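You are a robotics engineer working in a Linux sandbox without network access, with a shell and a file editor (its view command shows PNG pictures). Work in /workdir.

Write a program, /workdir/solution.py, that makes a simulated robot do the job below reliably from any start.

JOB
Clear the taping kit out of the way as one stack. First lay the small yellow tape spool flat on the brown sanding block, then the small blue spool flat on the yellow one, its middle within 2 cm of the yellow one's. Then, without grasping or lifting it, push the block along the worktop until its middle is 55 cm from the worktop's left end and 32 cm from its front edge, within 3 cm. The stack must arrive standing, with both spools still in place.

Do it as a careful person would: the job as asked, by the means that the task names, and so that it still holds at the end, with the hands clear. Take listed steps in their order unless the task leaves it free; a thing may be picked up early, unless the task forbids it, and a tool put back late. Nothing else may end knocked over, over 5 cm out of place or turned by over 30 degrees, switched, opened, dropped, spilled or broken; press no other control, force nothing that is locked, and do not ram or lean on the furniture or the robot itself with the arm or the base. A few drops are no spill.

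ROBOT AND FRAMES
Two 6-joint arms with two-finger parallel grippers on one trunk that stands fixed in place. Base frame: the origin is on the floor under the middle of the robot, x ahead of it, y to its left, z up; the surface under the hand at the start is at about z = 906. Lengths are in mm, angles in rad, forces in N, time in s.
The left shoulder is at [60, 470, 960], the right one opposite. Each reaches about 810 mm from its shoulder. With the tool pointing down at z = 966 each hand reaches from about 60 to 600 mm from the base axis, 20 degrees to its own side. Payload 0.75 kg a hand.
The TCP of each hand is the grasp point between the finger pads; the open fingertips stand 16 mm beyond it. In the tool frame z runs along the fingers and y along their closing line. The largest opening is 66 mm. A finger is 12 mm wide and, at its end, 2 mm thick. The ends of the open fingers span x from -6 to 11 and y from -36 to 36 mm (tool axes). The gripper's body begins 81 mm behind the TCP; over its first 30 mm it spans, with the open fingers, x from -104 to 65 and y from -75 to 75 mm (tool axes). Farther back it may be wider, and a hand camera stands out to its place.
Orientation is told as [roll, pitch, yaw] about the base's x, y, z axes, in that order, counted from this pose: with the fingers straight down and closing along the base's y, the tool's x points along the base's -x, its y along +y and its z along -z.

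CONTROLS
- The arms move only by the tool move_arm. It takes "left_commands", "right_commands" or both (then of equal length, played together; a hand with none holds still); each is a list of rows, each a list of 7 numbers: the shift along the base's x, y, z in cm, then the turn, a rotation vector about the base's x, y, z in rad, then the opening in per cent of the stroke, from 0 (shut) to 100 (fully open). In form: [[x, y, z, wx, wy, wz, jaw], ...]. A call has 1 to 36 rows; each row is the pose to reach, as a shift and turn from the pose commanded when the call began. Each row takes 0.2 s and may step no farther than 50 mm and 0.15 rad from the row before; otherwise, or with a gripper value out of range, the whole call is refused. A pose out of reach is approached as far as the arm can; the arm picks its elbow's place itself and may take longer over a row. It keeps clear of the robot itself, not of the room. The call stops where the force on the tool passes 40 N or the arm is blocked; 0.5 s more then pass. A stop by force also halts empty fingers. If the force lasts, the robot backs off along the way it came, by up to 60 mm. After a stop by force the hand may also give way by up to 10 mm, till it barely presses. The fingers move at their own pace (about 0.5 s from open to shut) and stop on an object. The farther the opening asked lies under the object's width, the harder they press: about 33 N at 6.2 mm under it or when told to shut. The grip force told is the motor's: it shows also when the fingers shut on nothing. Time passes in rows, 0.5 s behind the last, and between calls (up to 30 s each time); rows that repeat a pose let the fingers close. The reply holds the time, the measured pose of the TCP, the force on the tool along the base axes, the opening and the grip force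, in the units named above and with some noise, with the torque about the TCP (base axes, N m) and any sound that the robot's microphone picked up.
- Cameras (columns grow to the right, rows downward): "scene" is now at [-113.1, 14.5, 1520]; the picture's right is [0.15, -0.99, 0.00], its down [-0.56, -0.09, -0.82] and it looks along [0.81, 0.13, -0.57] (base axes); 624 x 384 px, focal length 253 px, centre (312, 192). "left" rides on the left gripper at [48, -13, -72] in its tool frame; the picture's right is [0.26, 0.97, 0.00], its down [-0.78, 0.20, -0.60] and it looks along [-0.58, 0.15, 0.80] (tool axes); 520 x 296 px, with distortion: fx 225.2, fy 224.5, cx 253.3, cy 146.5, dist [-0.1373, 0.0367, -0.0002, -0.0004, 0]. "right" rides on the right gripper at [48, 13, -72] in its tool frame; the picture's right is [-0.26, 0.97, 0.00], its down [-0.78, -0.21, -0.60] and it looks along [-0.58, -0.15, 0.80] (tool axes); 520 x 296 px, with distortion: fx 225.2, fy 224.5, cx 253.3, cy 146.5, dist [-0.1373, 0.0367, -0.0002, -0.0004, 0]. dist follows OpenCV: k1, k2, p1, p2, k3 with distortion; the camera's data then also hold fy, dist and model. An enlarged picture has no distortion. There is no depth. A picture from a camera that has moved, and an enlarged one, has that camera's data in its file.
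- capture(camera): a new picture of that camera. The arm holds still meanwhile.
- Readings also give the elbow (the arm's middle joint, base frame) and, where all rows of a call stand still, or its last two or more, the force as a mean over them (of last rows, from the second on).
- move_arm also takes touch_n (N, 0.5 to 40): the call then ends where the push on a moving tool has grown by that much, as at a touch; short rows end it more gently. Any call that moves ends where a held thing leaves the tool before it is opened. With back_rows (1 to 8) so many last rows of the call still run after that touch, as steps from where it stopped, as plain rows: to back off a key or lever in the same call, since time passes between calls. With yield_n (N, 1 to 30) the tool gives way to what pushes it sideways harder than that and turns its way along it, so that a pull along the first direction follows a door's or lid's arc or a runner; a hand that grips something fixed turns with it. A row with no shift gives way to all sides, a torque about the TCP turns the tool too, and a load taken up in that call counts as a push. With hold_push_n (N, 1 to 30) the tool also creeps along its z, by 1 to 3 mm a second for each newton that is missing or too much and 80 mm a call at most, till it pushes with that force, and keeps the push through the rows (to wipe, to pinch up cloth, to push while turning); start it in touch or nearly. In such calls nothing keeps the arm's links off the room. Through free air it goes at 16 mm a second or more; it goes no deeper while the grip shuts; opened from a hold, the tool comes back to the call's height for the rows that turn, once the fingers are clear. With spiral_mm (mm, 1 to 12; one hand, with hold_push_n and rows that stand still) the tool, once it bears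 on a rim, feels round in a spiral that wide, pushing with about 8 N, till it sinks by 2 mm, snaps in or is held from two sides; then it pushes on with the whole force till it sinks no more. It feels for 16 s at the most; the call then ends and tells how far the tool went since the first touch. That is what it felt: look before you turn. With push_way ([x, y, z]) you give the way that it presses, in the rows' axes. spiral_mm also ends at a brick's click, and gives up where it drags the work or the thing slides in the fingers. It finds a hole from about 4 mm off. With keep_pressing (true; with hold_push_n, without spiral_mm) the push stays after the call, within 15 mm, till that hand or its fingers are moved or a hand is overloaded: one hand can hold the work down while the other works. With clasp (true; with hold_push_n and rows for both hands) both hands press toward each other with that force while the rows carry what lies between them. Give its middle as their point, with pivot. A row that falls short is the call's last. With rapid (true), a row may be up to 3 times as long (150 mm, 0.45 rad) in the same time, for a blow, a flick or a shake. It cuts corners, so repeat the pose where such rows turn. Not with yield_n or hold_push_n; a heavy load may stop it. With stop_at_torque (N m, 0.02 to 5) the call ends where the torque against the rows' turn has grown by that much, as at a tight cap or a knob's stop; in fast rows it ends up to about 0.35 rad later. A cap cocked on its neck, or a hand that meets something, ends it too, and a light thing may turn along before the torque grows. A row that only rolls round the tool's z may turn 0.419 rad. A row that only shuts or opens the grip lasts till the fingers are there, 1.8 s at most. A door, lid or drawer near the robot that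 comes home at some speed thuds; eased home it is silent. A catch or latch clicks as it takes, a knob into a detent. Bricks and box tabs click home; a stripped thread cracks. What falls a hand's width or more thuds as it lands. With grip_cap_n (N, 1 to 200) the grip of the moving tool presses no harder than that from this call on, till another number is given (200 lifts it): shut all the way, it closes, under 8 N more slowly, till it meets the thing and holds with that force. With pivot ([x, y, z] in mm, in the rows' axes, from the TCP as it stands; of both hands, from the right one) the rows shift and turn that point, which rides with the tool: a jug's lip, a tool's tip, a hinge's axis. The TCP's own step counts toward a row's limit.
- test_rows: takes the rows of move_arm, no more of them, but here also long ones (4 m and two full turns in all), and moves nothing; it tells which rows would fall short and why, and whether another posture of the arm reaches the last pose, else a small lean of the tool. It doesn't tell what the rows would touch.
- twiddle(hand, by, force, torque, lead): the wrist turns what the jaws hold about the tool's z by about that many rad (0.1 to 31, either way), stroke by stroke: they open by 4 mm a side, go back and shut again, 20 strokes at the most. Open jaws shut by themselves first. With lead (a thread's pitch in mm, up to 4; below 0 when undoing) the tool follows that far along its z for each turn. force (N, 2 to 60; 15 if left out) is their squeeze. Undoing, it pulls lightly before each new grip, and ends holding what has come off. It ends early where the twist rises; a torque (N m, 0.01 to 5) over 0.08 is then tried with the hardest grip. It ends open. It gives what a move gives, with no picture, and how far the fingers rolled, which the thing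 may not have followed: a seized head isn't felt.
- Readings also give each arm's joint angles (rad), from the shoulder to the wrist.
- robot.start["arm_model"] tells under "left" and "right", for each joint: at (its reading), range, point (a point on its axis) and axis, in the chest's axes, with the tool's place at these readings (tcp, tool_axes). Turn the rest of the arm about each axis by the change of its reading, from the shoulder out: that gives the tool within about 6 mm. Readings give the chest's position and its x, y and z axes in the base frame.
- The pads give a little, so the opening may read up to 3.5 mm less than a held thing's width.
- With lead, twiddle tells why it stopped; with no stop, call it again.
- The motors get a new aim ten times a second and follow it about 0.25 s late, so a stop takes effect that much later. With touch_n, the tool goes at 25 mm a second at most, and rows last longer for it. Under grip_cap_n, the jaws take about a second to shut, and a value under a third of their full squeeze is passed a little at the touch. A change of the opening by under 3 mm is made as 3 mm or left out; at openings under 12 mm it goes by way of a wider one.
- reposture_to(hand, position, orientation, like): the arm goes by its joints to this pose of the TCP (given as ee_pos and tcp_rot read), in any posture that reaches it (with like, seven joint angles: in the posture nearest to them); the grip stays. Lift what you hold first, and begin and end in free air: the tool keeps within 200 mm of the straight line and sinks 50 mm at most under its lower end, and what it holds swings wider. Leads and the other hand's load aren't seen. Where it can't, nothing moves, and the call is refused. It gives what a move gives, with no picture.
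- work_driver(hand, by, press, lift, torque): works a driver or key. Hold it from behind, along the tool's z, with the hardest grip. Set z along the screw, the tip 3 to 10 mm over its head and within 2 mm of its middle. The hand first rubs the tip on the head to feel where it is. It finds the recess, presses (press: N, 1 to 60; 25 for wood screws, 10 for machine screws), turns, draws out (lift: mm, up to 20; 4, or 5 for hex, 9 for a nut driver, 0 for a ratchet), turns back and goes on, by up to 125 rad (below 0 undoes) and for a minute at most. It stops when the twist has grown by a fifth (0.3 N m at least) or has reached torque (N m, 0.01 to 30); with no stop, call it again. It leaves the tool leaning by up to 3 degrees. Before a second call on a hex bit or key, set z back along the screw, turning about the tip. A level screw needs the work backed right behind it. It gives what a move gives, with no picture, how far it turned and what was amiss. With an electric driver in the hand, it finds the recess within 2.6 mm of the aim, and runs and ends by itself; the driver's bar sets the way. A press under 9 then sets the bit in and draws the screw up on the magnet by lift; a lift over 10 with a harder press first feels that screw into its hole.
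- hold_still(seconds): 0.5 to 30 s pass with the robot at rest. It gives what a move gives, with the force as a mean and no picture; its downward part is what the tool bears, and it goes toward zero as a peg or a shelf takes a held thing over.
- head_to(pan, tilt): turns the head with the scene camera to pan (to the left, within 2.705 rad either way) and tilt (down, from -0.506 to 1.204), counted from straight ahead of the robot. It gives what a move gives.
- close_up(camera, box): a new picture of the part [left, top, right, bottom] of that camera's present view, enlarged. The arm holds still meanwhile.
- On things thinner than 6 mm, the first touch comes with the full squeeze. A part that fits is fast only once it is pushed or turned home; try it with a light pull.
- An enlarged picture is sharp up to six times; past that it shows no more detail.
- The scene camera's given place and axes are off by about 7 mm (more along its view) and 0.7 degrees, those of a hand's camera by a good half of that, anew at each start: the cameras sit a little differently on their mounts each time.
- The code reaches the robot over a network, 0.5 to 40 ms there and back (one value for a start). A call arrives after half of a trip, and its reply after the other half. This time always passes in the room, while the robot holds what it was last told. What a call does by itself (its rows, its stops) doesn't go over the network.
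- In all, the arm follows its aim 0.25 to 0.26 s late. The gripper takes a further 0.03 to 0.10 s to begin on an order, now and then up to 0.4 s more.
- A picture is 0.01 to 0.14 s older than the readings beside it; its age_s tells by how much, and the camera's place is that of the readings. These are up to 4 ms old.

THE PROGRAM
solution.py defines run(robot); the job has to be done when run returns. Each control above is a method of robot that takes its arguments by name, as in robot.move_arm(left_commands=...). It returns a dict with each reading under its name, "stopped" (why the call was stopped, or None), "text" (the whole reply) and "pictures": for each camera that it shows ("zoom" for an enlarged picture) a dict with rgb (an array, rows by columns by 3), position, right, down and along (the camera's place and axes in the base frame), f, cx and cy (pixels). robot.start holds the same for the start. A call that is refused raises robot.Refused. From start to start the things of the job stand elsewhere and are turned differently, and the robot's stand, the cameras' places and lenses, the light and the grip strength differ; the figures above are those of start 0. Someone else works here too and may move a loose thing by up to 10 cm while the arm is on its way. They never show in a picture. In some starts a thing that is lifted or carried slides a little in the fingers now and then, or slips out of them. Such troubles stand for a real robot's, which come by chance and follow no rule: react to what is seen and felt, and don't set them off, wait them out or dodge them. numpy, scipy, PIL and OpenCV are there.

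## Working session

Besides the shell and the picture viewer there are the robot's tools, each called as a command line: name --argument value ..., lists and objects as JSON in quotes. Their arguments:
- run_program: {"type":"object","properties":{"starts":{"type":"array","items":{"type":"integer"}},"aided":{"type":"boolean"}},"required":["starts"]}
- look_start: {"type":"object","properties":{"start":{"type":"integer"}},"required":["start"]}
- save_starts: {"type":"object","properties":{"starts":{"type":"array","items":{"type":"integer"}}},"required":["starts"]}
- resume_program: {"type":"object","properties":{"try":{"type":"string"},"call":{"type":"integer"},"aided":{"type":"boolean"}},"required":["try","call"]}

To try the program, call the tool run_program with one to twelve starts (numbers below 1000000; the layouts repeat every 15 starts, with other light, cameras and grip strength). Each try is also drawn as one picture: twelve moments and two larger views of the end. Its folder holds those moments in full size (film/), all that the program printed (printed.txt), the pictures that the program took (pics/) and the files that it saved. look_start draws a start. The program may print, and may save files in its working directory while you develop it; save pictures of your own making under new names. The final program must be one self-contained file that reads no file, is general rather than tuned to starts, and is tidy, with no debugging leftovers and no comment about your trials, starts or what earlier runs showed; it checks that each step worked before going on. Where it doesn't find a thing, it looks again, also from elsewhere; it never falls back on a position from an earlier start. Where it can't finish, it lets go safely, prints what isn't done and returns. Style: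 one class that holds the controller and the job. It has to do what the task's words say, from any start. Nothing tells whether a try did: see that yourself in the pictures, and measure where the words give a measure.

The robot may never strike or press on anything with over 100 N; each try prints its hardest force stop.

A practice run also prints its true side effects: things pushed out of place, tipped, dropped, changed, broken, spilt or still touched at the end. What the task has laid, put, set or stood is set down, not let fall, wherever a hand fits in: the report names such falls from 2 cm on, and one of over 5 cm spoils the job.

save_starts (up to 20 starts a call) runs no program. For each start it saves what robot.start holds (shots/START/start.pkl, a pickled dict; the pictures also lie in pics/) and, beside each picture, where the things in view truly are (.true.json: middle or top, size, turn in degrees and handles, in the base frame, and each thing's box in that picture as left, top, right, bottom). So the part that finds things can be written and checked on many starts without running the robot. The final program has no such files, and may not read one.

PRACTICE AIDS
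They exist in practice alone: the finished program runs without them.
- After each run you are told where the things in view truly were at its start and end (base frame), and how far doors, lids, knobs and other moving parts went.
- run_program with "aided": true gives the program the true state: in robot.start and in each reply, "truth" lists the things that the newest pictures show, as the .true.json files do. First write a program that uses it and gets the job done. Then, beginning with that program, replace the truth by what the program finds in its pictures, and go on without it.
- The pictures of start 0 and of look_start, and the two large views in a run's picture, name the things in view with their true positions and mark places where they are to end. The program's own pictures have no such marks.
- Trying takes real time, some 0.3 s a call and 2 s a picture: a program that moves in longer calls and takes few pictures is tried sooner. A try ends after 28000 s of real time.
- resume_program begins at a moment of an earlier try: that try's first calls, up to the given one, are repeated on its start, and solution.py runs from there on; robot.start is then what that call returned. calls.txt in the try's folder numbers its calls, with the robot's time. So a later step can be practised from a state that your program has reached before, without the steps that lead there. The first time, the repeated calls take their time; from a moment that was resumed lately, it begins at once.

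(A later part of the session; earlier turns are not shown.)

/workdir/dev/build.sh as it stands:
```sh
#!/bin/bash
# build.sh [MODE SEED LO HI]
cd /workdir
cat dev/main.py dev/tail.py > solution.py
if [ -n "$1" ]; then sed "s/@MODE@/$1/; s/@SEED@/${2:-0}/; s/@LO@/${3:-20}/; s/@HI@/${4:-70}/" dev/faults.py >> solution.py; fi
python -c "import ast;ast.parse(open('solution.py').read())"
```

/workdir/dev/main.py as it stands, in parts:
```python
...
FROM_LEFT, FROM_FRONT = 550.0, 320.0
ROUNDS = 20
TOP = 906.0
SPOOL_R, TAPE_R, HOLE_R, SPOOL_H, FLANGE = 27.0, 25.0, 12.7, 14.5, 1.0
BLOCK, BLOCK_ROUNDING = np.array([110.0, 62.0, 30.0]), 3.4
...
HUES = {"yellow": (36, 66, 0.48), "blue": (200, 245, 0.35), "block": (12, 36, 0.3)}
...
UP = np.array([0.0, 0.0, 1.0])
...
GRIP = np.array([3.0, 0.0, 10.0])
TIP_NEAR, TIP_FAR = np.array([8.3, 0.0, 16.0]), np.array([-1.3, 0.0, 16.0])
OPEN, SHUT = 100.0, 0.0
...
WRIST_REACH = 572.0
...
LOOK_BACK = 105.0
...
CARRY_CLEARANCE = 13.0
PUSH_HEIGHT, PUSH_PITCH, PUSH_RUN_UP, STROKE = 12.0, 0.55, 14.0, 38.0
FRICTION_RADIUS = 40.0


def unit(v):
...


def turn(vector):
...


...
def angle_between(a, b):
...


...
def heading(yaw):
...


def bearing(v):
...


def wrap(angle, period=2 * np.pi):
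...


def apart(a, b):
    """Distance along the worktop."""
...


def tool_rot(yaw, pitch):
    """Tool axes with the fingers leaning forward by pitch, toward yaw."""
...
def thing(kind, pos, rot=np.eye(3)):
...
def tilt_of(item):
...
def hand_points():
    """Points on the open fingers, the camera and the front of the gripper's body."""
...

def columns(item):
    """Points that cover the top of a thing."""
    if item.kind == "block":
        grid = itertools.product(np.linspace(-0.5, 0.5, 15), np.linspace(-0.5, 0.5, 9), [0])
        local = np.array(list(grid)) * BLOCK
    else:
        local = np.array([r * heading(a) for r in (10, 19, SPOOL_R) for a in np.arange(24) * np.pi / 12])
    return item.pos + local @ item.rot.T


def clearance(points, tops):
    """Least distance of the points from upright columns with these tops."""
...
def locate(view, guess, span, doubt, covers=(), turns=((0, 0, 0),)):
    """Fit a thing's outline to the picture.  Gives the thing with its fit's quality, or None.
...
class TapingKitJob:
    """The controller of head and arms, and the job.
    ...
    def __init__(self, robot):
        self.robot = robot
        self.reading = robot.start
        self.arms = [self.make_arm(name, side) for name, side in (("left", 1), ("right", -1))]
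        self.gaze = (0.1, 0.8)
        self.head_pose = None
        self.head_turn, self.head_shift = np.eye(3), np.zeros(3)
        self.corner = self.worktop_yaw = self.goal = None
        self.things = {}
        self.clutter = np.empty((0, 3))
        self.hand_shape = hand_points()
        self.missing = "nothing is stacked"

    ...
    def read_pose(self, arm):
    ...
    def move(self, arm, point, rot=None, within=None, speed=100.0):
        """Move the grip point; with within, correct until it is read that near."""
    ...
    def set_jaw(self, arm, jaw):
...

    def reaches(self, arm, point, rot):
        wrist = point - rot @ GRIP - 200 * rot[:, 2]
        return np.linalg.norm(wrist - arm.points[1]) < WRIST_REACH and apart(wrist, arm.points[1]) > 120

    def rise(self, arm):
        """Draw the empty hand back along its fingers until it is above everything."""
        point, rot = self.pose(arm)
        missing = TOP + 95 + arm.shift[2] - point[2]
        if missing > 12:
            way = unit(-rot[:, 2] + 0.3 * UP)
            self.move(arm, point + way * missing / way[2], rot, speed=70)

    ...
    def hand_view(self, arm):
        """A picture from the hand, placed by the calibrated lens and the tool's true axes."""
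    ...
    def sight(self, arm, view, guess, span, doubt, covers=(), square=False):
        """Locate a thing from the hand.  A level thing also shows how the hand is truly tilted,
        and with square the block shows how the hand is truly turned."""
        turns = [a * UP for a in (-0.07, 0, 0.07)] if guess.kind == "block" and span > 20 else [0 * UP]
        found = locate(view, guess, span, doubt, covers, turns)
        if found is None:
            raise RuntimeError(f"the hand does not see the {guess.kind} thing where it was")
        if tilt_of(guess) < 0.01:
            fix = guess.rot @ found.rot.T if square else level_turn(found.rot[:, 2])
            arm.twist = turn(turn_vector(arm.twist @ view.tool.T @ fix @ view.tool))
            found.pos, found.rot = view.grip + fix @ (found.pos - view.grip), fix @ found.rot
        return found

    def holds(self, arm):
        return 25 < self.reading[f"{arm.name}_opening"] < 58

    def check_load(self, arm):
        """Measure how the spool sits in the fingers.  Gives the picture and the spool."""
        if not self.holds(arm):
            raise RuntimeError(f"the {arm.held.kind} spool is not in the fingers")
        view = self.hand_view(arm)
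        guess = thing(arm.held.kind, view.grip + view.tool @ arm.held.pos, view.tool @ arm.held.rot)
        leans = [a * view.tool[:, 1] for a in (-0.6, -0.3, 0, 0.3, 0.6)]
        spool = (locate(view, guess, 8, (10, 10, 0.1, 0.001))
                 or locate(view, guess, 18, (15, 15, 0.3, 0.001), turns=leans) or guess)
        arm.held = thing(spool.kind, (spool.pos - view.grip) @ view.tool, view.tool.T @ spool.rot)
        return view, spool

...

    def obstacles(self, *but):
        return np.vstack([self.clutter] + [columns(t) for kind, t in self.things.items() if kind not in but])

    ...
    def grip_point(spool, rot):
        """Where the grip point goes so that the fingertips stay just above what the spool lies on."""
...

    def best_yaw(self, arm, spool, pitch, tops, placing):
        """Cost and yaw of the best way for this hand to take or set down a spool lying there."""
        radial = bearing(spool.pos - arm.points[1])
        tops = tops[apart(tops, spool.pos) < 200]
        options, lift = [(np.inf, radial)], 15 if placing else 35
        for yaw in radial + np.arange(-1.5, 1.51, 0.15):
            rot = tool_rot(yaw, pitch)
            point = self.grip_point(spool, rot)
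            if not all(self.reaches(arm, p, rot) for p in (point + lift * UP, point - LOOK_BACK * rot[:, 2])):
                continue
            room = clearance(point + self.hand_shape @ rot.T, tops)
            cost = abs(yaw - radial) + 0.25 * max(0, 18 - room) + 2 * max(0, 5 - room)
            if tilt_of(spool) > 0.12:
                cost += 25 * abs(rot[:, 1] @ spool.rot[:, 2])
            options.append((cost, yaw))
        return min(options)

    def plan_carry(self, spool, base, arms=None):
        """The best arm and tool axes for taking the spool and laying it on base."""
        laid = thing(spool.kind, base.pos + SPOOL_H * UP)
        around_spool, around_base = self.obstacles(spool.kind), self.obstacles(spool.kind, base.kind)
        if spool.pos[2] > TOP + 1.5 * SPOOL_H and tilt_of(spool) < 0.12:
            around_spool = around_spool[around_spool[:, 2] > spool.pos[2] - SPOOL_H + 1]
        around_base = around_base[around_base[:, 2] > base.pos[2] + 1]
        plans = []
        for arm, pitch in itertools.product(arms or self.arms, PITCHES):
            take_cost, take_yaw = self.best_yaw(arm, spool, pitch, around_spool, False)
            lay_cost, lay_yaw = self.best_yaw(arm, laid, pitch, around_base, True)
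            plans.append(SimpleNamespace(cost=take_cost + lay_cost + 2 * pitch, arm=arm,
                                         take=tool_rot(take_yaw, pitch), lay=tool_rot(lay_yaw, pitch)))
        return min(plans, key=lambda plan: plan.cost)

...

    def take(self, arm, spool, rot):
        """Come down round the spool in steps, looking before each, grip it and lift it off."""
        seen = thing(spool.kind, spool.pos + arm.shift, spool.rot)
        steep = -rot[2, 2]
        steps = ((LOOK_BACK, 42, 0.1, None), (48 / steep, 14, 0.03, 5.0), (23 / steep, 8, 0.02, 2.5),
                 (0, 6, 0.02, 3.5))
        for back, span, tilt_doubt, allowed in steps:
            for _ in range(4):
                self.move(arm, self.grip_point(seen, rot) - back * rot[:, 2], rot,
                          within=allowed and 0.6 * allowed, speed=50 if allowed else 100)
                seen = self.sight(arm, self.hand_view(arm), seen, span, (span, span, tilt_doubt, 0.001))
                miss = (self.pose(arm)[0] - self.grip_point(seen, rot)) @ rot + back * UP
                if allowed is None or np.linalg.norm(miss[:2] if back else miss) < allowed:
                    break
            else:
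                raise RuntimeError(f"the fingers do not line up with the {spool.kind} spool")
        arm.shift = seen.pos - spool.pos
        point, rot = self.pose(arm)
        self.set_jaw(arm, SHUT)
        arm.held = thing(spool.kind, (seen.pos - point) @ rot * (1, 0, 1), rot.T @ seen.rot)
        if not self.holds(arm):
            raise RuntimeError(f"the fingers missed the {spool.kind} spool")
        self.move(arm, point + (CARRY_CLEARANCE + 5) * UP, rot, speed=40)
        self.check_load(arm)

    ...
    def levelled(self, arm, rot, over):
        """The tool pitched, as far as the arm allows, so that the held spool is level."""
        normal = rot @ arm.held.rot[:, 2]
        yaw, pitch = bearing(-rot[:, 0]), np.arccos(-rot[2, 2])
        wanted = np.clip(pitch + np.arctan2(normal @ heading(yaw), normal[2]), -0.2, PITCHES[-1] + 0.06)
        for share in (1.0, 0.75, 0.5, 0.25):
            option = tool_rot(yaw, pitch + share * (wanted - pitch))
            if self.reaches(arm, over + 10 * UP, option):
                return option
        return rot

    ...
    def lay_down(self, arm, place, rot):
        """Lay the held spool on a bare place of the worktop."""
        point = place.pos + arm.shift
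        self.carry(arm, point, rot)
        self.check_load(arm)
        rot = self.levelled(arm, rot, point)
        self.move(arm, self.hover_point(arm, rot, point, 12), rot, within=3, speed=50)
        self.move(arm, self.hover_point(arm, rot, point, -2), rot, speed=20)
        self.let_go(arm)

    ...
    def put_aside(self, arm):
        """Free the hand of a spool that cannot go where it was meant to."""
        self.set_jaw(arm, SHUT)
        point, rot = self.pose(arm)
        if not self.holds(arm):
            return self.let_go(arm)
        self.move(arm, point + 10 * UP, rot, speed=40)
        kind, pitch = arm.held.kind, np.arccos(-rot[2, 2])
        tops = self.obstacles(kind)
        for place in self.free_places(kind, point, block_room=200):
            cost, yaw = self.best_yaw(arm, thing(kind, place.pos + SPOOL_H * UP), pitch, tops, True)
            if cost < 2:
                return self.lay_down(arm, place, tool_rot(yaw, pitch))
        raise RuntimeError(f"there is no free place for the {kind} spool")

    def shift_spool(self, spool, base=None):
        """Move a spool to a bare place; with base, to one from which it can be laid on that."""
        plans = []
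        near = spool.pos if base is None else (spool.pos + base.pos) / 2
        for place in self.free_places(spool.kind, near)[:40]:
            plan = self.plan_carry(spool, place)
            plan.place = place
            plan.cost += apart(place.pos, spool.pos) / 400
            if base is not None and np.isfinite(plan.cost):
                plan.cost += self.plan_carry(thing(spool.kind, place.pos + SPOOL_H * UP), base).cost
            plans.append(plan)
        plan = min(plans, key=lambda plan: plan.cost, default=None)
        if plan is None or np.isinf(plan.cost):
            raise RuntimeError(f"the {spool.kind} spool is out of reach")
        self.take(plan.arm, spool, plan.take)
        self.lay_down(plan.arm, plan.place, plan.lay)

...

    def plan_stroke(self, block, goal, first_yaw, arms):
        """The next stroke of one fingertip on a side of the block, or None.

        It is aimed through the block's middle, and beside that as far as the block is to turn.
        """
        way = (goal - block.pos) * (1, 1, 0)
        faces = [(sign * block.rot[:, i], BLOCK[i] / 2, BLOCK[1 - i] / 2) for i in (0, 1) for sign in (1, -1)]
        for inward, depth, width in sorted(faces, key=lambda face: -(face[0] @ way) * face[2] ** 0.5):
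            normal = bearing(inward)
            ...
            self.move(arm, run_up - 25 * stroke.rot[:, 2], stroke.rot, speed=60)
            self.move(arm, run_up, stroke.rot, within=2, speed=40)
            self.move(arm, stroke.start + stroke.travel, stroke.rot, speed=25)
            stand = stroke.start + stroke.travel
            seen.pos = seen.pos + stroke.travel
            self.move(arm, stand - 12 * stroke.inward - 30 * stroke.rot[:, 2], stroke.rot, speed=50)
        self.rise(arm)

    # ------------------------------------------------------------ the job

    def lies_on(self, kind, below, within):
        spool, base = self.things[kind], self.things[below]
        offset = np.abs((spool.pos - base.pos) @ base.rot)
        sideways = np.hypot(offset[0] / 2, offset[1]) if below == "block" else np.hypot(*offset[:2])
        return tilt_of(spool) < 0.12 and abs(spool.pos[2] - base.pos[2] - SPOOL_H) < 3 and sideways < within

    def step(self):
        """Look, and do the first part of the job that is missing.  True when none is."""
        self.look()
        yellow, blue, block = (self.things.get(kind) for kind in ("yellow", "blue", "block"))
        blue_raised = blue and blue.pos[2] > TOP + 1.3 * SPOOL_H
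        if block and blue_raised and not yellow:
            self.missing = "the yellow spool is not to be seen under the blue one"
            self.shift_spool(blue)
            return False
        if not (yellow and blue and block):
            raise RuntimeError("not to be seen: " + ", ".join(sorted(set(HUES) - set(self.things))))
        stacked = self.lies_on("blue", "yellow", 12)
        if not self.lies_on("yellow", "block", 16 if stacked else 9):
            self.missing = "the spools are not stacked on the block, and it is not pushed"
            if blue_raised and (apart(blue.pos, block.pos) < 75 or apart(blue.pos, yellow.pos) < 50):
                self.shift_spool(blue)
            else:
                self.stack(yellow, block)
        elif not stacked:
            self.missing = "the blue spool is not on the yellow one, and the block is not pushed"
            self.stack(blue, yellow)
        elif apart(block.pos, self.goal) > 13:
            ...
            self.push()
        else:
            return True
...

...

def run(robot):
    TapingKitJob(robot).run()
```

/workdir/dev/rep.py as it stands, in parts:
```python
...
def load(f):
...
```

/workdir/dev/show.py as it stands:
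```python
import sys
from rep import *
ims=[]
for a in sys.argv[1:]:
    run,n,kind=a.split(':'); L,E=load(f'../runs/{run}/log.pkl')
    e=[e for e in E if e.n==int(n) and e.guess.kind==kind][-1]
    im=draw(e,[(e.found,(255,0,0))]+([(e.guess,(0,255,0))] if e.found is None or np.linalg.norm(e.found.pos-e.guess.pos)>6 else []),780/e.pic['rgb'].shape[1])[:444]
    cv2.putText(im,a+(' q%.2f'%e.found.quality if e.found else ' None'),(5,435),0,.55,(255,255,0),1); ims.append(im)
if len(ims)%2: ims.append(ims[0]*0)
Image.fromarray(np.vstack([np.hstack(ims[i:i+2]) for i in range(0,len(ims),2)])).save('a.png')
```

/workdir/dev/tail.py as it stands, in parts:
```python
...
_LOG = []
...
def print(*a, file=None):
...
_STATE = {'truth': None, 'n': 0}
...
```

```bash
cd /workdir/dev; grep -nE "^>|Trouble|locate block.*span (40|24)|truth" ../runs/012_start32/debug.txt | tail -32 | cut -c1-200; python show.py 012_start32:68:block 012_start32:77:block 012_start32:86:block 012_start38:14:yellow; cat > fext.py <<'EOF'
import glob,sys,pickle,numpy as np,main as M
from scipy.spatial.transform import Rotation as R
rows=[]
for f in sorted(sum([glob.glob(f'../runs/{p}_start*/log.pkl') for p in sys.argv[1:]],[])):
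    L=pickle.load(open(f,'rb'))
    class Rb: start=L[0][3]
    J=M.TapingKitJob(Rb)
    for e in L:
        if e[0]=='move_arm':
            J.reading=e[3]
            for a in J.arms:
                if a.name+'_commands' in e[2]:
                    p,r=J.read_pose(a); w=p-200*r[:,2]
                    rows.append((np.linalg.norm(w-a.points[1]),np.linalg.norm(e[3][a.name+'_wrist_force']),bool(e[3]['stopped']),e[3][a.name+'_joint angles'][3]))
r=np.array(rows)
for lo in range(400,620,10):
    a=r[(r[:,0]>=lo)&(r[:,0]<lo+10)]
    if len(a): print(lo,len(a),np.percentile(a[:,1],[50,95,100]).round(),int(a[:,2].sum()),a[:,3].mean().round(2))
EOF
python fext.py 009 010 011 012
```

```text
61:      truth 49 [('thread', [448.0, 151.0, 943.0], 0, ''), ('sandin', [450.0, 150.0, 921.0], 0, -90.0), ('thread', [407.0, 365.0, 913.0], 0, '')]
62:      truth 50 [('thread', [448.0, 151.0, 943.0], 0, ''), ('sandin', [450.0, 150.0, 921.0], 0, -90.0), ('thread', [406.0, 364.0, 934.0], 0, '')]
65:> lay_on call 51 t 56.8 left yellow yaw -39 pitch 0.15
66:      truth 52 [('thread', [448.0, 151.0, 943.0], 0, ''), ('sandin', [450.0, 150.0, 921.0], 0, -90.0), ('thread', [425.0, 274.0, 932.0], 0, '')]
68:      truth 53 [('thread', [448.0, 151.0, 943.0], 0, ''), ('sandin', [450.0, 150.0, 921.0], 0, -90.0), ('thread', [426.0, 271.0, 971.0], 0, '')]
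71:      truth 55 [('thread', [448.0, 151.0, 943.0], 0, ''), ('sandin', [450.0, 150.0, 921.0], 0, -90.0), ('thread', [450.0, 152.0, 970.0], 1, '')]
75:      truth 57 [('thread', [448.0, 151.0, 943.0], 0, ''), ('sandin', [450.0, 150.0, 921.0], 0, -90.0), ('thread', [448.0, 151.0, 958.0], 0, '')]
79:> let_go call 58 t 65.2 left
83:> look call 62 t 74.4
88:Trouble INJECTED stale 2 ['block', 'yellow', 'blue'] [-55. -30.   0.]
89:> push call 66 t 74.4
91:   locate block pic68 span 40: [441.7 146.7 930.3] d [48.7 29.7 -6.7] tilt [-0.   1.4] yaw 91.0 q 0.82
94:      truth 71 [('thread', [479.0, 154.0, 943.0], 0, ''), ('sandin', [483.0, 153.0, 921.0], 0, -79.0), ('thread', [480.0, 154.0, 958.0], 0, '')]
96:      truth 72 [('thread', [480.0, 154.0, 943.0], 0, ''), ('sandin', [483.0, 153.0, 921.0], 0, -79.0), ('thread', [480.0, 154.0, 958.0], 0, '')]
99:   locate block pic74 span 24: [476.7 149.1 935.2] d [-2.9 -3.2  4.4] tilt [0.3 0.2] yaw 100.6 q 0.98
102:      truth 77 [('thread', [515.0, 157.0, 943.0], 0, ''), ('sandin', [518.0, 155.0, 921.0], 0, -97.0), ('thread', [516.0, 157.0, 958.0], 0, '')]
106:   locate block pic80 span 24: [511.6 150.  934.9] d [ -2.8 -10.4  -0.7] tilt [ 0.4 -0.1] yaw 82.9 q 0.96
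109:      truth 83 [('thread', [546.0, 157.0, 943.0], 0, ''), ('sandin', [549.0, 157.0, 921.0], 0, -80.0), ('thread', [546.0, 157.0, 958.0], 0, '')]
111:      truth 84 [('thread', [546.0, 157.0, 943.0], 0, ''), ('sandin', [550.0, 157.0, 921.0], 0, -80.0), ('thread', [547.0, 157.0, 958.0], 0, '')]
114:   locate block pic86 span 24: None
115:Trouble: the hand does not see the block thing where it was.
117:> look call 87 t 116.1
122:> push call 91 t 116.1
124:   locate block pic93 span 40: None
125:Trouble: the hand does not see the block thing where it was.
127:> look call 94 t 127.2
132:> push call 98 t 127.2
134:   locate block pic100 span 40: [551.6 153.7 936.8] d [-45.8 -28.5   6.1] tilt [ 0.7 -0.2] yaw 99.4 q 0.76
137:      truth 103 [('thread', [590.0, 158.0, 943.0], 0, ''), ('sandin', [593.0, 156.0, 921.0], 0, -103.0), ('thread', [591.0, 159.0, 958.0], 0, '')]
141:   locate block pic106 span 24: None
142:Trouble: the hand does not see the block thing where it was.
144:> look call 107 t 148.8
400 204 [11. 15. 18.] 0 1.86
410 179 [ 9. 16. 17.] 0 1.84
420 127 [13. 18. 19.] 0 1.78
430 149 [11. 17. 18.] 0 1.73
440 112 [12. 19. 21.] 0 1.69
450 204 [15. 19. 20.] 0 1.64
460 116 [13. 20. 21.] 0 1.59
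470 92 [10. 20. 22.] 0 1.53
480 124 [14. 21. 21.] 0 1.48
490 110 [17. 22. 24.] 0 1.43
500 106 [10. 23. 24.] 0 1.36
510 144 [ 9. 24. 25.] 0 1.3
520 172 [10. 25. 27.] 0 1.24
530 155 [10. 25. 26.] 0 1.18
540 160 [10. 27. 31.] 0 1.1
550 120 [10. 27. 29.] 0 1.02
560 34 [15. 28. 28.] 0 0.95
570 19 [12. 32. 32.] 0 0.84
580 8 [32. 35. 36.] 0 0.75
590 41 [29. 36. 37.] 17 0.51
600 37 [29. 38. 39.] 3 0.41Traceback (most recent call last):
  File "/workdir/dev/show.py", line 6, in <module>
    e=[e for e in E if e.n==int(n) and e.guess.kind==kind][-1]
      ~~~~~~~~~~~~~~~~~~~~~~~~~~~~~~~~~~~~~~~~~~~~~~~~~~~~^^^^
IndexError: list index out of range
```

View /workdir/dev/a.png

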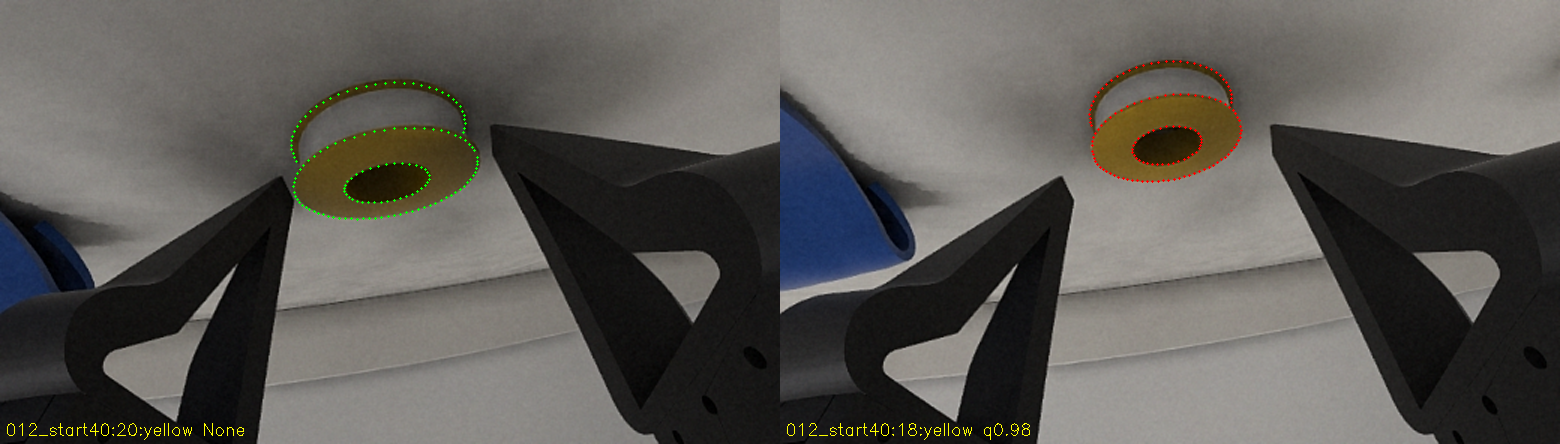

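```bash
cd /workdir/dev; for d in ../runs/01[012]_start*; do echo -n "$(basename $d): "; sed -n '/^> push/,$p' $d/debug.txt | grep "locate block" | grep -E "span (40|24)" | sed -E 's/.*: \[([^]]*)\].*yaw ([-0-9.]+) q ([0-9.]+)/\2(\3)/; s/.*None/None/' | tr '\n' ' '; echo; done; sed -n 89,116p ../runs/012_start32/debug.txt | cut -c1-170;  python show.py 012_start32:68:block 012_start32:80:block 012_start32:86:block 012_start38:14:yellow
```

```text
010_start10: 90.2(0.95) 91.1(1.00) 91.6(1.00) 89.0(1.00) 91.7(0.99) 
010_start11: 92.7(0.99) 93.1(1.00) 94.6(1.00) 92.0(1.00) 94.7(0.98) 
010_start12: 89.8(0.99) 90.7(1.00) 90.7(1.00) 89.6(1.00) 90.0(0.99) 
010_start13: 88.2(1.00) 92.5(0.99) 92.4(0.99) 92.0(0.99) 90.3(1.00) 
010_start14: 89.3(1.00) 90.5(1.00) 91.2(1.00) 91.1(0.99) 91.6(0.98) 
010_start15: 94.2(0.95) 92.5(1.00) 91.6(1.00) 91.7(1.00) 99.5(0.99) 
010_start16: 88.9(0.93) 88.6(1.00) 87.9(1.00) 87.8(1.00) 88.1(0.98) 
010_start17: 91.5(0.99) 93.9(1.00) 93.8(1.00) 94.8(1.00) 92.7(1.00) 
010_start18: 87.4(1.00) 91.5(1.00) 91.3(1.00) 92.1(1.00) 92.2(0.99) 
010_start19: 87.8(0.98) 90.1(1.00) 91.6(1.00) 89.7(0.99) 91.0(0.99) 
011_start20: 90.8(1.00) 90.8(1.00) 91.2(1.00) 92.0(1.00) 94.9(0.98) 
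011_start21: 88.2(1.00) 90.9(1.00) 91.8(1.00) 91.1(1.00) 92.6(0.99) 
011_start22: 90.3(0.99) 88.3(0.99) 89.2(0.98) 88.2(0.96) 89.9(0.95) 
011_start23: 91.9(0.99) 93.9(1.00) 94.4(1.00) 94.8(0.99) 94.2(0.98) 
011_start24: 90.2(1.00) 88.2(0.99) 88.9(0.98) 87.6(0.97) 88.8(0.96) 
011_start25: 90.1(0.98) 90.1(1.00) 91.2(1.00) 91.2(1.00) 92.2(1.00) 
011_start26: 93.0(0.98) 91.6(1.00) 93.9(0.99) 94.6(0.99) 95.0(0.99) 
011_start27: 90.4(0.99) 90.4(1.00) 88.9(1.00) 90.7(0.99) 90.1(1.00) 
011_start28: 87.8(1.00) 89.7(1.00) 90.7(1.00) 89.4(1.00) 91.5(0.99) 
011_start29: 89.0(1.00) 90.3(0.99) 89.7(0.99) 91.9(0.98) 92.9(0.97) 
011_start30: 94.5(0.95) 93.7(1.00) 93.8(1.00) 95.0(0.99) 93.4(0.98) 
011_start31: 89.0(0.98) 86.8(1.00) 88.2(1.00) 89.1(1.00) 88.5(0.99) 
012_start32: 91.0(0.82) 100.6(0.98) 82.9(0.96) None None 99.4(0.76) None 
012_start33: 108.4(0.99) 100.7(1.00) 92.6(0.98) 84.4(1.00) 85.1(0.90) 89.0(0.91) 
012_start34: 88.0(0.95) 92.9(0.99) 92.5(0.98) 90.7(0.99) 89.5(0.99) 
012_start35: 90.6(0.87) 92.0(0.99) 93.1(0.99) 94.8(0.99) 93.7(0.97) 94.6(0.97) 98.2(1.00) 
012_start36: 79.0(1.00) 101.0(0.99) 86.3(0.97) 106.3(0.97) 96.5(0.98) 
012_start37: 90.8(0.97) 87.7(0.98) 87.9(0.99) 88.5(0.98) 91.7(0.96) 
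012_start38: 90.3(1.00) 93.1(1.00) 94.1(1.00) 94.3(0.99) 93.8(0.98) 
012_start39: 89.4(0.92) 101.5(0.95) 91.1(0.93) 108.5(0.93) 112.7(0.93) 120.0(0.92) 
012_start40: 
012_start41: 
> push call 66 t 74.4
     glide 67 left to [ 314.4  121.6 1002. ] len 378 err [ 0.9  1.9 -4. ] rot 1.1 F 12 open 66.0
   locate block pic68 span 40: [441.7 146.7 930.3] d [48.7 29.7 -6.7] tilt [-0.   1.4] yaw 91.0 q 0.82
     glide 69 left to [377.4 140.6 936.9] len 89 err [-0.   0.6  0.4] rot 0.3 F 5 open 0.0
     glide 70 left to [390.1 137.2 915.6] len 25 err [ 0.5  0.6 -0. ] rot 0.3 F 12 open 0.0
      truth 71 [('thread', [479.0, 154.0, 943.0], 0, ''), ('sandin', [483.0, 153.0, 921.0], 0, -79.0), ('thread', [480.0, 154.0, 958.0], 0, '')]
     glide 71 left to [441.3 146.  915.6] len 51 err [-2.1 -1.9  0.9] rot 0.3 F 15 open 0.0
      truth 72 [('thread', [480.0, 154.0, 943.0], 0, ''), ('sandin', [483.0, 153.0, 921.0], 0, -79.0), ('thread', [480.0, 154.0, 958.0], 0, '')]
     glide 72 left to [414.2 150.1 941.2] len 36 err [ 1.8  0.2 -0.8] rot 0.3 F 16 open 0.0
     glide 73 left to [400.9 156.9 995.8] len 58 err [-0.2  0.4 -0.6] rot 0.5 F 9 open 65.8
   locate block pic74 span 24: [476.7 149.1 935.2] d [-2.9 -3.2  4.4] tilt [0.3 0.2] yaw 100.6 q 0.98
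     glide 75 left to [412.1 143.7 941.8] len 56 err [ 0.2 -1.   1. ] rot 0.6 F 14 open 11.8
     glide 76 left to [425.2 142.7 920.4] len 26 err [-0.5  1.3 -0.5] rot 0.2 F 14 open 0.0
      truth 77 [('thread', [515.0, 157.0, 943.0], 0, ''), ('sandin', [518.0, 155.0, 921.0], 0, -97.0), ('thread', [516.0, 157.0, 958.0], 0, '')]
     glide 77 left to [475.9 157.8 920.4] len 53 err [-0.6  0.2 -1. ] rot 0.5 F 17 open 0.0
     glide 78 left to [448.4 156.7 946. ] len 38 err [ 1.7 -1.5  1.2] rot 0.1 F 17 open 0.0
     glide 79 left to [ 434.2  160.9 1000.6] len 56 err [-0.5  0.  -0.7] rot 0.4 F 9 open 66.0
   locate block pic80 span 24: [511.6 150.  934.9] d [ -2.8 -10.4  -0.7] tilt [ 0.4 -0.1] yaw 82.9 q 0.96
     glide 81 left to [446.1 141.4 941.6] len 63 err [-0.4  2.2 -1.5] rot 0.1 F 6 open 4.8
     glide 82 left to [458.2 136.5 920.3] len 24 err [ 0.1 -0.6  1.2] rot 0.2 F 13 open 0.0
      truth 83 [('thread', [546.0, 157.0, 943.0], 0, ''), ('sandin', [549.0, 157.0, 921.0], 0, -80.0), ('thread', [546.0, 157.0, 958.0], 0, '')]
     glide 83 left to [510.  144.5 920.3] len 52 err [-0.8 -1.2 -0.9] rot 0.3 F 18 open 0.0
      truth 84 [('thread', [546.0, 157.0, 943.0], 0, ''), ('sandin', [550.0, 157.0, 921.0], 0, -80.0), ('thread', [547.0, 157.0, 958.0], 0, '')]
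     glide 84 left to [483.5 151.9 945.9] len 38 err [ 0.9 -0.7  1. ] rot 0.3 F 17 open 0.0
     glide 85 left to [ 471.2  160.2 1000.5] len 56 err [-1.  -0.9 -0.2] rot 0.5 F 10 open 65.8
   locate block pic86 span 24: None
Trouble: the hand does not see the block thing where it was.
     glide 87 left to [ 230.  470. 1120.] len 411 err [0.9 0.  5. ] rot 0.9 F 9 open 65.8
```

View /workdir/dev/a.png

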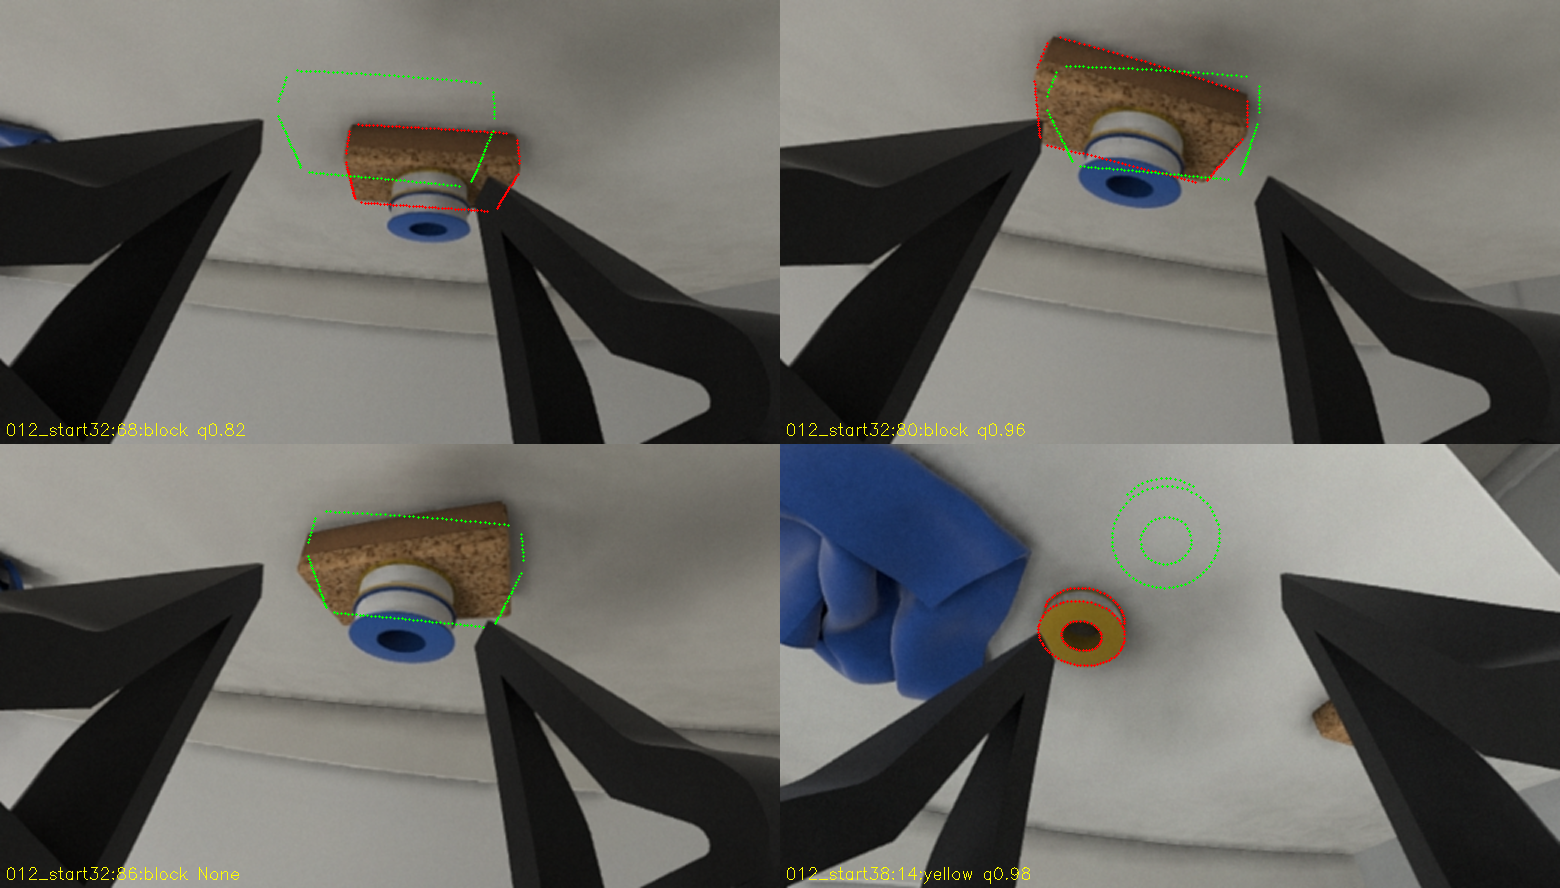

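```bash
cd /workdir/dev; cat > fext2.py <<'EOF'
import glob,sys,pickle,numpy as np,main as M,re
for f in sorted(sum([glob.glob(f'../runs/{p}_start*/log.pkl') for p in sys.argv[1:]],[])):
    L=pickle.load(open(f,'rb'))
    class Rb: start=L[0][3]
    J=M.TapingKitJob(Rb)
    ph=[(int(m[2]),m[1]) for m in re.finditer(r'> (\w+) call (\d+)',open(f.replace('log.pkl','debug.txt')).read())]
    best={}
    for e in L:
        if e[0]=='move_arm':
            J.reading=e[3]
            for a in J.arms:
                if a.name+'_commands' in e[2]:
                    p,r=J.read_pose(a); w=p-200*r[:,2]; k=[x for x in ph if x[0]<e[1]]
                    if k: 
                        o=best.get(k[-1],(0,0)); best[k[-1]]=(max(o[0],np.linalg.norm(w-a.points[1])),max(o[1],np.linalg.norm(e[3][a.name+'_wrist_force'])))
    print(f.split('/')[2],' '.join(f'{k[1]}:{v[0]:.0f}/{v[1]:.0f}' for k,v in best.items() if v[0]>545))
EOF
python fext2.py 010 011
```

```text
010_start10 take:564/28 let_go:561/12 take:558/27 lay_on:558/20
010_start11 take:547/27 lay_on:556/21
010_start12 take:548/24 lay_down:551/24 let_go:572/9 take:557/29 lay_on:566/21 take:562/29 lay_on:561/19
010_start13 take:558/23 lay_down:560/26 take:563/29 lay_on:573/19
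010_start14 lay_down:554/26 let_go:574/23 take:567/27 lay_on:557/19
010_start15 take:565/26 lay_on:574/20 take:548/26
010_start16 let_go:551/10 take:568/28 lay_on:574/24
010_start17 
010_start18 
010_start19 take:552/23 lay_on:561/20 push:547/25
011_start20 let_go:551/10 take:553/21
011_start21 take:555/24
011_start22 take:561/26
011_start23 take:547/25 lay_down:560/26 let_go:560/10 take:555/24
011_start24 take:555/27
011_start25 take:563/26 let_go:552/10 take:552/26
011_start26 take:548/25 push:548/28
011_start27 take:545/23 let_go:563/21 take:556/27
011_start28 take:562/26 let_go:546/10 take:557/26
011_start29 let_go:547/10 take:567/28
011_start30 let_go:549/12 take:557/27
011_start31 let_go:555/23 take:554/26 lay_on:546/26
```

```bash
cd /workdir/dev; python - <<'EOF'
s=open('main.py').read()
def rep(a,b,n=1):
    global s
    assert s.count(a)==n,(a,s.count(a))
    s=s.replace(a,b)

rep('''PUSH_HEIGHT, PUSH_PITCH, PUSH_RUN_UP, STROKE = 12.0, 0.55, 14.0, 38.0
FRICTION_RADIUS = 40.0
''','''PUSH_HEIGHT, PUSH_RUN_UP, STROKE, LAST_STRETCH = 12.0, 14.0, 38.0, 34.0
PUSH_SLEWS, PUSH_PITCHES = (0.26, 0.7, 1.1, 1.5, 1.9), (0.55, 0.65)
FRICTION_RADIUS = 40.0
''')

rep('''def columns(item):''','''def shut_finger_points():
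    """Points on the four edges of the shut fingers, the tips' far corners first."""
    return np.array([tip + (taper * s, side * (2.7 + 0.45 * s), -s) for s in range(0, 71, 2)
                     for tip, taper in ((TIP_FAR, -0.33), (TIP_NEAR, 0.22)) for side in (-1, 1)]) - GRIP


def columns(item):''')

rep('''        self.hand_shape = hand_points()
''','''        self.hand_shape, self.finger_shape = hand_points(), shut_finger_points()
        self.attempts = []
''')

rep('''    def reaches(self, arm, point, rot):
        wrist = point - rot @ GRIP - 200 * rot[:, 2]
        return np.linalg.norm(wrist - arm.points[1]) < WRIST_REACH and apart(wrist, arm.points[1]) > 120
''','''    def spare_reach(self, arm, points, rot):
        """How much farther the arm could stretch with the grip point at any of these points."""
        wrists = np.array(points) - rot @ GRIP - 200 * rot[:, 2] - arm.points[1]
        return min(WRIST_REACH - np.linalg.norm(wrists, axis=1).max(), apart(wrists, 0).min() - 120)
''')

rep('''        turns = [a * UP for a in (-0.07, 0, 0.07)] if guess.kind == "block" and span > 20 else [0 * UP]
        found = locate(view, guess, span, doubt, covers, turns)
''','''        yaws = np.linspace(-0.42, 0.42, 13) if guess.kind == "block" and span > 20 else [0]
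        found = locate(view, guess, span, doubt, covers, np.outer(yaws, UP))
''')

rep('''    def holds(self, arm):''','''    def match(self, arm, item, seen, allowed):
        """Take over how the hand's positions differ from the head's.  A jump in that means that the
        thing has been moved, unless the head has meanwhile found it at the same place again."""
        if apart(seen.pos, item.pos + arm.shift) > allowed and len(self.attempts_at(item)) < 2:
            raise RuntimeError(f"the {NAMES[item.kind]} seems to have been moved")
        arm.shift = seen.pos - item.pos

    def holds(self, arm):''')

rep('''    def obstacles(self, *but):''','''    def note_attempt(self, arm, item, rot):
        self.attempts.append(SimpleNamespace(arm=arm, kind=item.kind, pos=item.pos, yaw=bearing(-rot[:, 0])))

    def attempts_at(self, item):
        return [old for old in self.attempts if old.kind == item.kind and apart(old.pos, item.pos) < 5]

    def obstacles(self, *but):''')

rep('''    def best_yaw(self, arm, spool, pitch, tops, placing):
        """Cost and yaw of the best way for this hand to take or set down a spool lying there."""
        radial = bearing(spool.pos - arm.points[1])
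        tops = tops[apart(tops, spool.pos) < 200]
        options, lift = [(np.inf, radial)], 15 if placing else 35
        for yaw in radial + np.arange(-1.5, 1.51, 0.15):
            rot = tool_rot(yaw, pitch)
            point = self.grip_point(spool, rot)
            if not all(self.reaches(arm, p, rot) for p in (point + lift * UP, point - LOOK_BACK * rot[:, 2])):
                continue
            room = clearance(point + self.hand_shape @ rot.T, tops)
            cost = abs(yaw - radial) + 0.25 * max(0, 18 - room) + 2 * max(0, 5 - room)
            if tilt_of(spool) > 0.12:
''','''    def best_yaw(self, arm, spool, pitch, tops, lift):
        """Cost and yaw of the best way for this hand to take or set down a spool lying there.
        Ways that were tried there before cost more."""
        radial = bearing(spool.pos - arm.points[1])
        tops = tops[apart(tops, spool.pos) < 200]
        tried = np.array([old.yaw for old in self.attempts_at(spool) if old.arm is arm])
        options = [(np.inf, radial)]
        for yaw in radial + np.arange(-1.5, 1.51, 0.15):
            rot = tool_rot(yaw, pitch)
            point = self.grip_point(spool, rot)
            spare = self.spare_reach(arm, point + arm.shift + [lift * UP, -LOOK_BACK * rot[:, 2]], rot)
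            if spare < 0:
                continue
            room = clearance(point + self.hand_shape @ rot.T, tops)
            cost = (abs(yaw - radial) + 0.25 * max(0, 18 - room) + 2 * max(0, 5 - room)
                    + 0.02 * max(0, 20 - spare) + (np.abs(wrap(tried - yaw)) < 0.35).sum())
            if tilt_of(spool) > 0.12:
''')
rep("around_spool, False)","around_spool, lift=35)")
rep("around_base, True)","around_base, lift=15)")
rep("pitch, tops, True)","pitch, tops, lift=15)")

a=s.index('    def take(self, arm, spool, rot):'); b=s.index('        point, rot = self.pose(arm)\n        self.set_jaw(arm, SHUT)')
s=s[:a]+'''    def take(self, arm, spool, rot):
        """Come down round the spool in steps, looking before each, grip it and lift it off."""
        self.note_attempt(arm, spool, rot)
        seen = thing(spool.kind, spool.pos + arm.shift, spool.rot)
        self.move(arm, self.grip_point(seen, rot) - LOOK_BACK * rot[:, 2], rot)
        seen = self.sight(arm, self.hand_view(arm), seen, 42, (42, 42, 0.1, 0.001))
        self.match(arm, spool, seen, 32)
        for height, span, allowed in ((48, 14, 5.0), (23, 8, 2.5), (0, 6, 3.5)):
            back = height / -rot[2, 2]
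            for _ in range(4):
                self.move(arm, self.grip_point(seen, rot) - back * rot[:, 2], rot, within=0.6 * allowed, speed=50)
                seen = self.sight(arm, self.hand_view(arm), seen, span, (span, span, 0.025, 0.001))
                miss = (self.pose(arm)[0] - self.grip_point(seen, rot)) @ rot + back * UP
                if np.linalg.norm(miss[:2] if back else miss) < allowed:
                    break
            else:
                raise RuntimeError(f"the fingers do not line up with the {NAMES[spool.kind]}")
        arm.shift = seen.pos - spool.pos
'''+s[b:]

rep('''            if self.reaches(arm, over + 10 * UP, option):''','''            if self.spare_reach(arm, [over + 10 * UP], option) > 0:''')
rep('''        point = place.pos + arm.shift
''','''        self.note_attempt(arm, thing(arm.held.kind, place.pos), rot)
        point = place.pos + arm.shift
''')

a=s.index('    def plan_stroke('); b=s.index('    # ------------------------------------------------------------ the job')
s=s[:a]+'''    def pushing_pose(self, arm, contact, inward, travel, tops):
        """Tool axes and grip point at which the shut fingers touch the block there, or None.

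        They point nearly straight at the side if the arm reaches so far, and else more across it.
        """
        toward = wrap(bearing(contact - arm.points[1]) - bearing(inward))
        for slew, pitch in itertools.product(PUSH_SLEWS, PUSH_PITCHES):
            rot = tool_rot(bearing(inward) + np.copysign(slew, toward), pitch)
            fingers = self.finger_shape @ rot.T
            height = fingers[0, 2] * UP
            low = fingers[fingers[:, 2] - height[2] < BLOCK[2] - PUSH_HEIGHT - 1]
            start = contact - low[np.argmax(low @ inward)] * (1, 1, 0) - height
            if (self.spare_reach(arm, [start, start + travel], rot) > 0
                    and (slew == PUSH_SLEWS[0] or clearance(start + fingers, tops) > 4)):
                return rot, start
        return None

    def plan_stroke(self, arm, block, spools, goal, first_yaw):
        """The next stroke of the shut fingers on a side of the block, or None.

        It is aimed through the block's middle, and beside that as far as the block is to turn.
        """
        way = (goal - block.pos) * (1, 1, 0)
        faces = [(sign * block.rot[:, i], BLOCK[i] / 2, BLOCK[1 - i] / 2) for i in (0, 1) for sign in (1, -1)]
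        for inward, depth, width in sorted(faces, key=lambda face: -(face[0] @ way) * face[2] ** 0.5):
            normal = bearing(inward)
            slant = wrap(bearing(way) - normal)
            if way @ inward < 5:
                continue
            most = min(0.6, np.arctan2(width - 15, depth))
            ahead = heading(normal + np.clip(slant, -most, most))
            length = min(STROKE * width / BLOCK[0] * 2, way @ ahead)
            turned = wrap(bearing(block.rot[:, 0]) - first_yaw, np.pi)
            wanted = np.clip(np.clip(0, turned + slant - 0.6 * most, turned + slant + 0.6 * most), -0.3, 0.3)
            bend = np.clip((wanted - turned) / 55, -0.005, 0.005)
            beside = np.cross(UP, inward)
            offset = -(depth * (ahead @ beside) + bend * FRICTION_RADIUS ** 2) / (ahead @ inward)
            lever = -depth * inward + np.clip(offset, 9 - width, width - 9) * beside
            contact = block.pos + lever + (PUSH_HEIGHT - BLOCK[2]) * UP
            travel = length * (ahead + bend * np.cross(UP, lever))
            pose = self.pushing_pose(arm, contact, inward, travel, np.vstack([columns(s) for s in spools]))
            if pose:
                return SimpleNamespace(rot=pose[0], start=pose[1], inward=inward, travel=travel, contact=contact)
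        return None

    def push(self):
        """Push the block toward its goal, looking again after each stroke.  A long push stops short,
        so that the last stretch begins with a new look from the head."""
        block = self.things["block"]
        way = (self.goal - block.pos) * (1, 1, 0)
        last = np.linalg.norm(way) < 2 * LAST_STRETCH
        goal = self.goal if last else self.goal - LAST_STRETCH * unit(way)
        first_yaw = self.worktop_yaw + np.pi / 2 * round((bearing(block.rot[:, 0]) - self.worktop_yaw) / (np.pi / 2))
        load = [(self.things[kind].pos - block.pos) @ block.rot for kind in ("yellow", "blue")]

        def spools(on):
            return [thing("spool", on.pos + on.rot @ offset) for offset in load]

        for arm in sorted(self.arms, key=lambda arm: apart(self.goal, arm.points[1])):
            seen = thing("block", block.pos + arm.shift, block.rot)
            stroke = self.plan_stroke(arm, seen, spools(seen), goal + arm.shift, first_yaw)
            if stroke:
                break
        else:
            raise RuntimeError("no hand reaches a side of the block to push it from")
        self.note_attempt(arm, block, stroke.rot)
        stand, first_rot = stroke.start, stroke.rot
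        aside = 15 * (len(self.attempts_at(block)) - 1) % 45
        for number in range(14):
            arm.jaw = OPEN
            self.move(arm, stand - 80 * stroke.rot[:, 2] + (12 + aside) * UP, stroke.rot)
            view = self.hand_view(arm)
            if number == 0:
                seen = self.sight(arm, view, seen, 40, (30, 30, 0.08, 0.1), spools(seen), square=True)
                self.match(arm, block, seen, 13 if last else 25)
            else:
                seen = self.sight(arm, view, seen, 24, (15, 5, 0.01, 0.2), spools(seen))
            stroke = self.plan_stroke(arm, seen, spools(seen), goal + arm.shift, first_yaw)
            if apart(seen.pos, goal + arm.shift) < 7 or not stroke or angle_between(stroke.rot, first_rot) > 0.9:
                break
            self.set_jaw(arm, SHUT)
            run_up = stroke.start - PUSH_RUN_UP * unit(stroke.travel)
            self.move(arm, run_up - 25 * stroke.rot[:, 2], stroke.rot, speed=60)
            self.move(arm, run_up, stroke.rot, within=2, speed=40)
            self.move(arm, stroke.start + stroke.travel, stroke.rot, speed=25)
            stand = stroke.start + stroke.travel
            seen.pos = seen.pos + stroke.travel
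            self.move(arm, stand - 12 * stroke.inward - 30 * stroke.rot[:, 2], stroke.rot, speed=50)
        self.rise(arm)

'''+s[b:]

rep('''ROUNDS = 20
''','''NAMES = {"yellow": "yellow spool", "blue": "blue spool", "block": "sanding block"}
ROUNDS = 20
''')
rep('the hand does not see the {guess.kind} thing where it was','the hand does not see the {NAMES[guess.kind]} where it was')
rep('the {arm.held.kind} spool is not','the {NAMES[arm.held.kind]} is not')
rep('missed the {spool.kind} spool','missed the {NAMES[spool.kind]}')
rep('for the {kind} spool','for the {NAMES[kind]}')
rep('the {spool.kind} spool is out','the {NAMES[spool.kind]} is out')
rep('", ".join(sorted(set(HUES) - set(self.things)))','", ".join(NAMES[k] for k in NAMES if k not in self.things)')
open('main.py','w').write(s)

t=open('tail.py').read()
t=t.replace('''def run(robot):''','''_plan = TapingKitJob.plan_stroke
def _p(self, arm, block, spools, goal, first_yaw, *a):
    s = _plan(self, arm, block, spools, goal, first_yaw, *a)
    _LOG.append(('stroke', _STATE['n'], arm.name, block.pos.copy(), block.rot.copy(), goal, s and vars(s).copy()))
    print(f"   stroke {arm.name} way {(goal-block.pos)[:2].round(0)}", s and f"in {np.degrees(bearing(s.inward)):.0f} tool {np.degrees(bearing(-s.rot[:,0])):.0f} offset {(s.contact-block.pos)@np.cross(UP,s.inward):.1f} travel {s.travel[:2].round(0)}")
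    return s
TapingKitJob.plan_stroke = _p
def run(robot):''')
open('tail.py','w').write(t)
EOF
grep -n "reaches" main.py; cd ..; dev/build.sh goal 0
```

```text
927:        They point nearly straight at the side if the arm reaches so far, and else more across it.
988:            raise RuntimeError("no hand reaches a side of the block to push it from")
```

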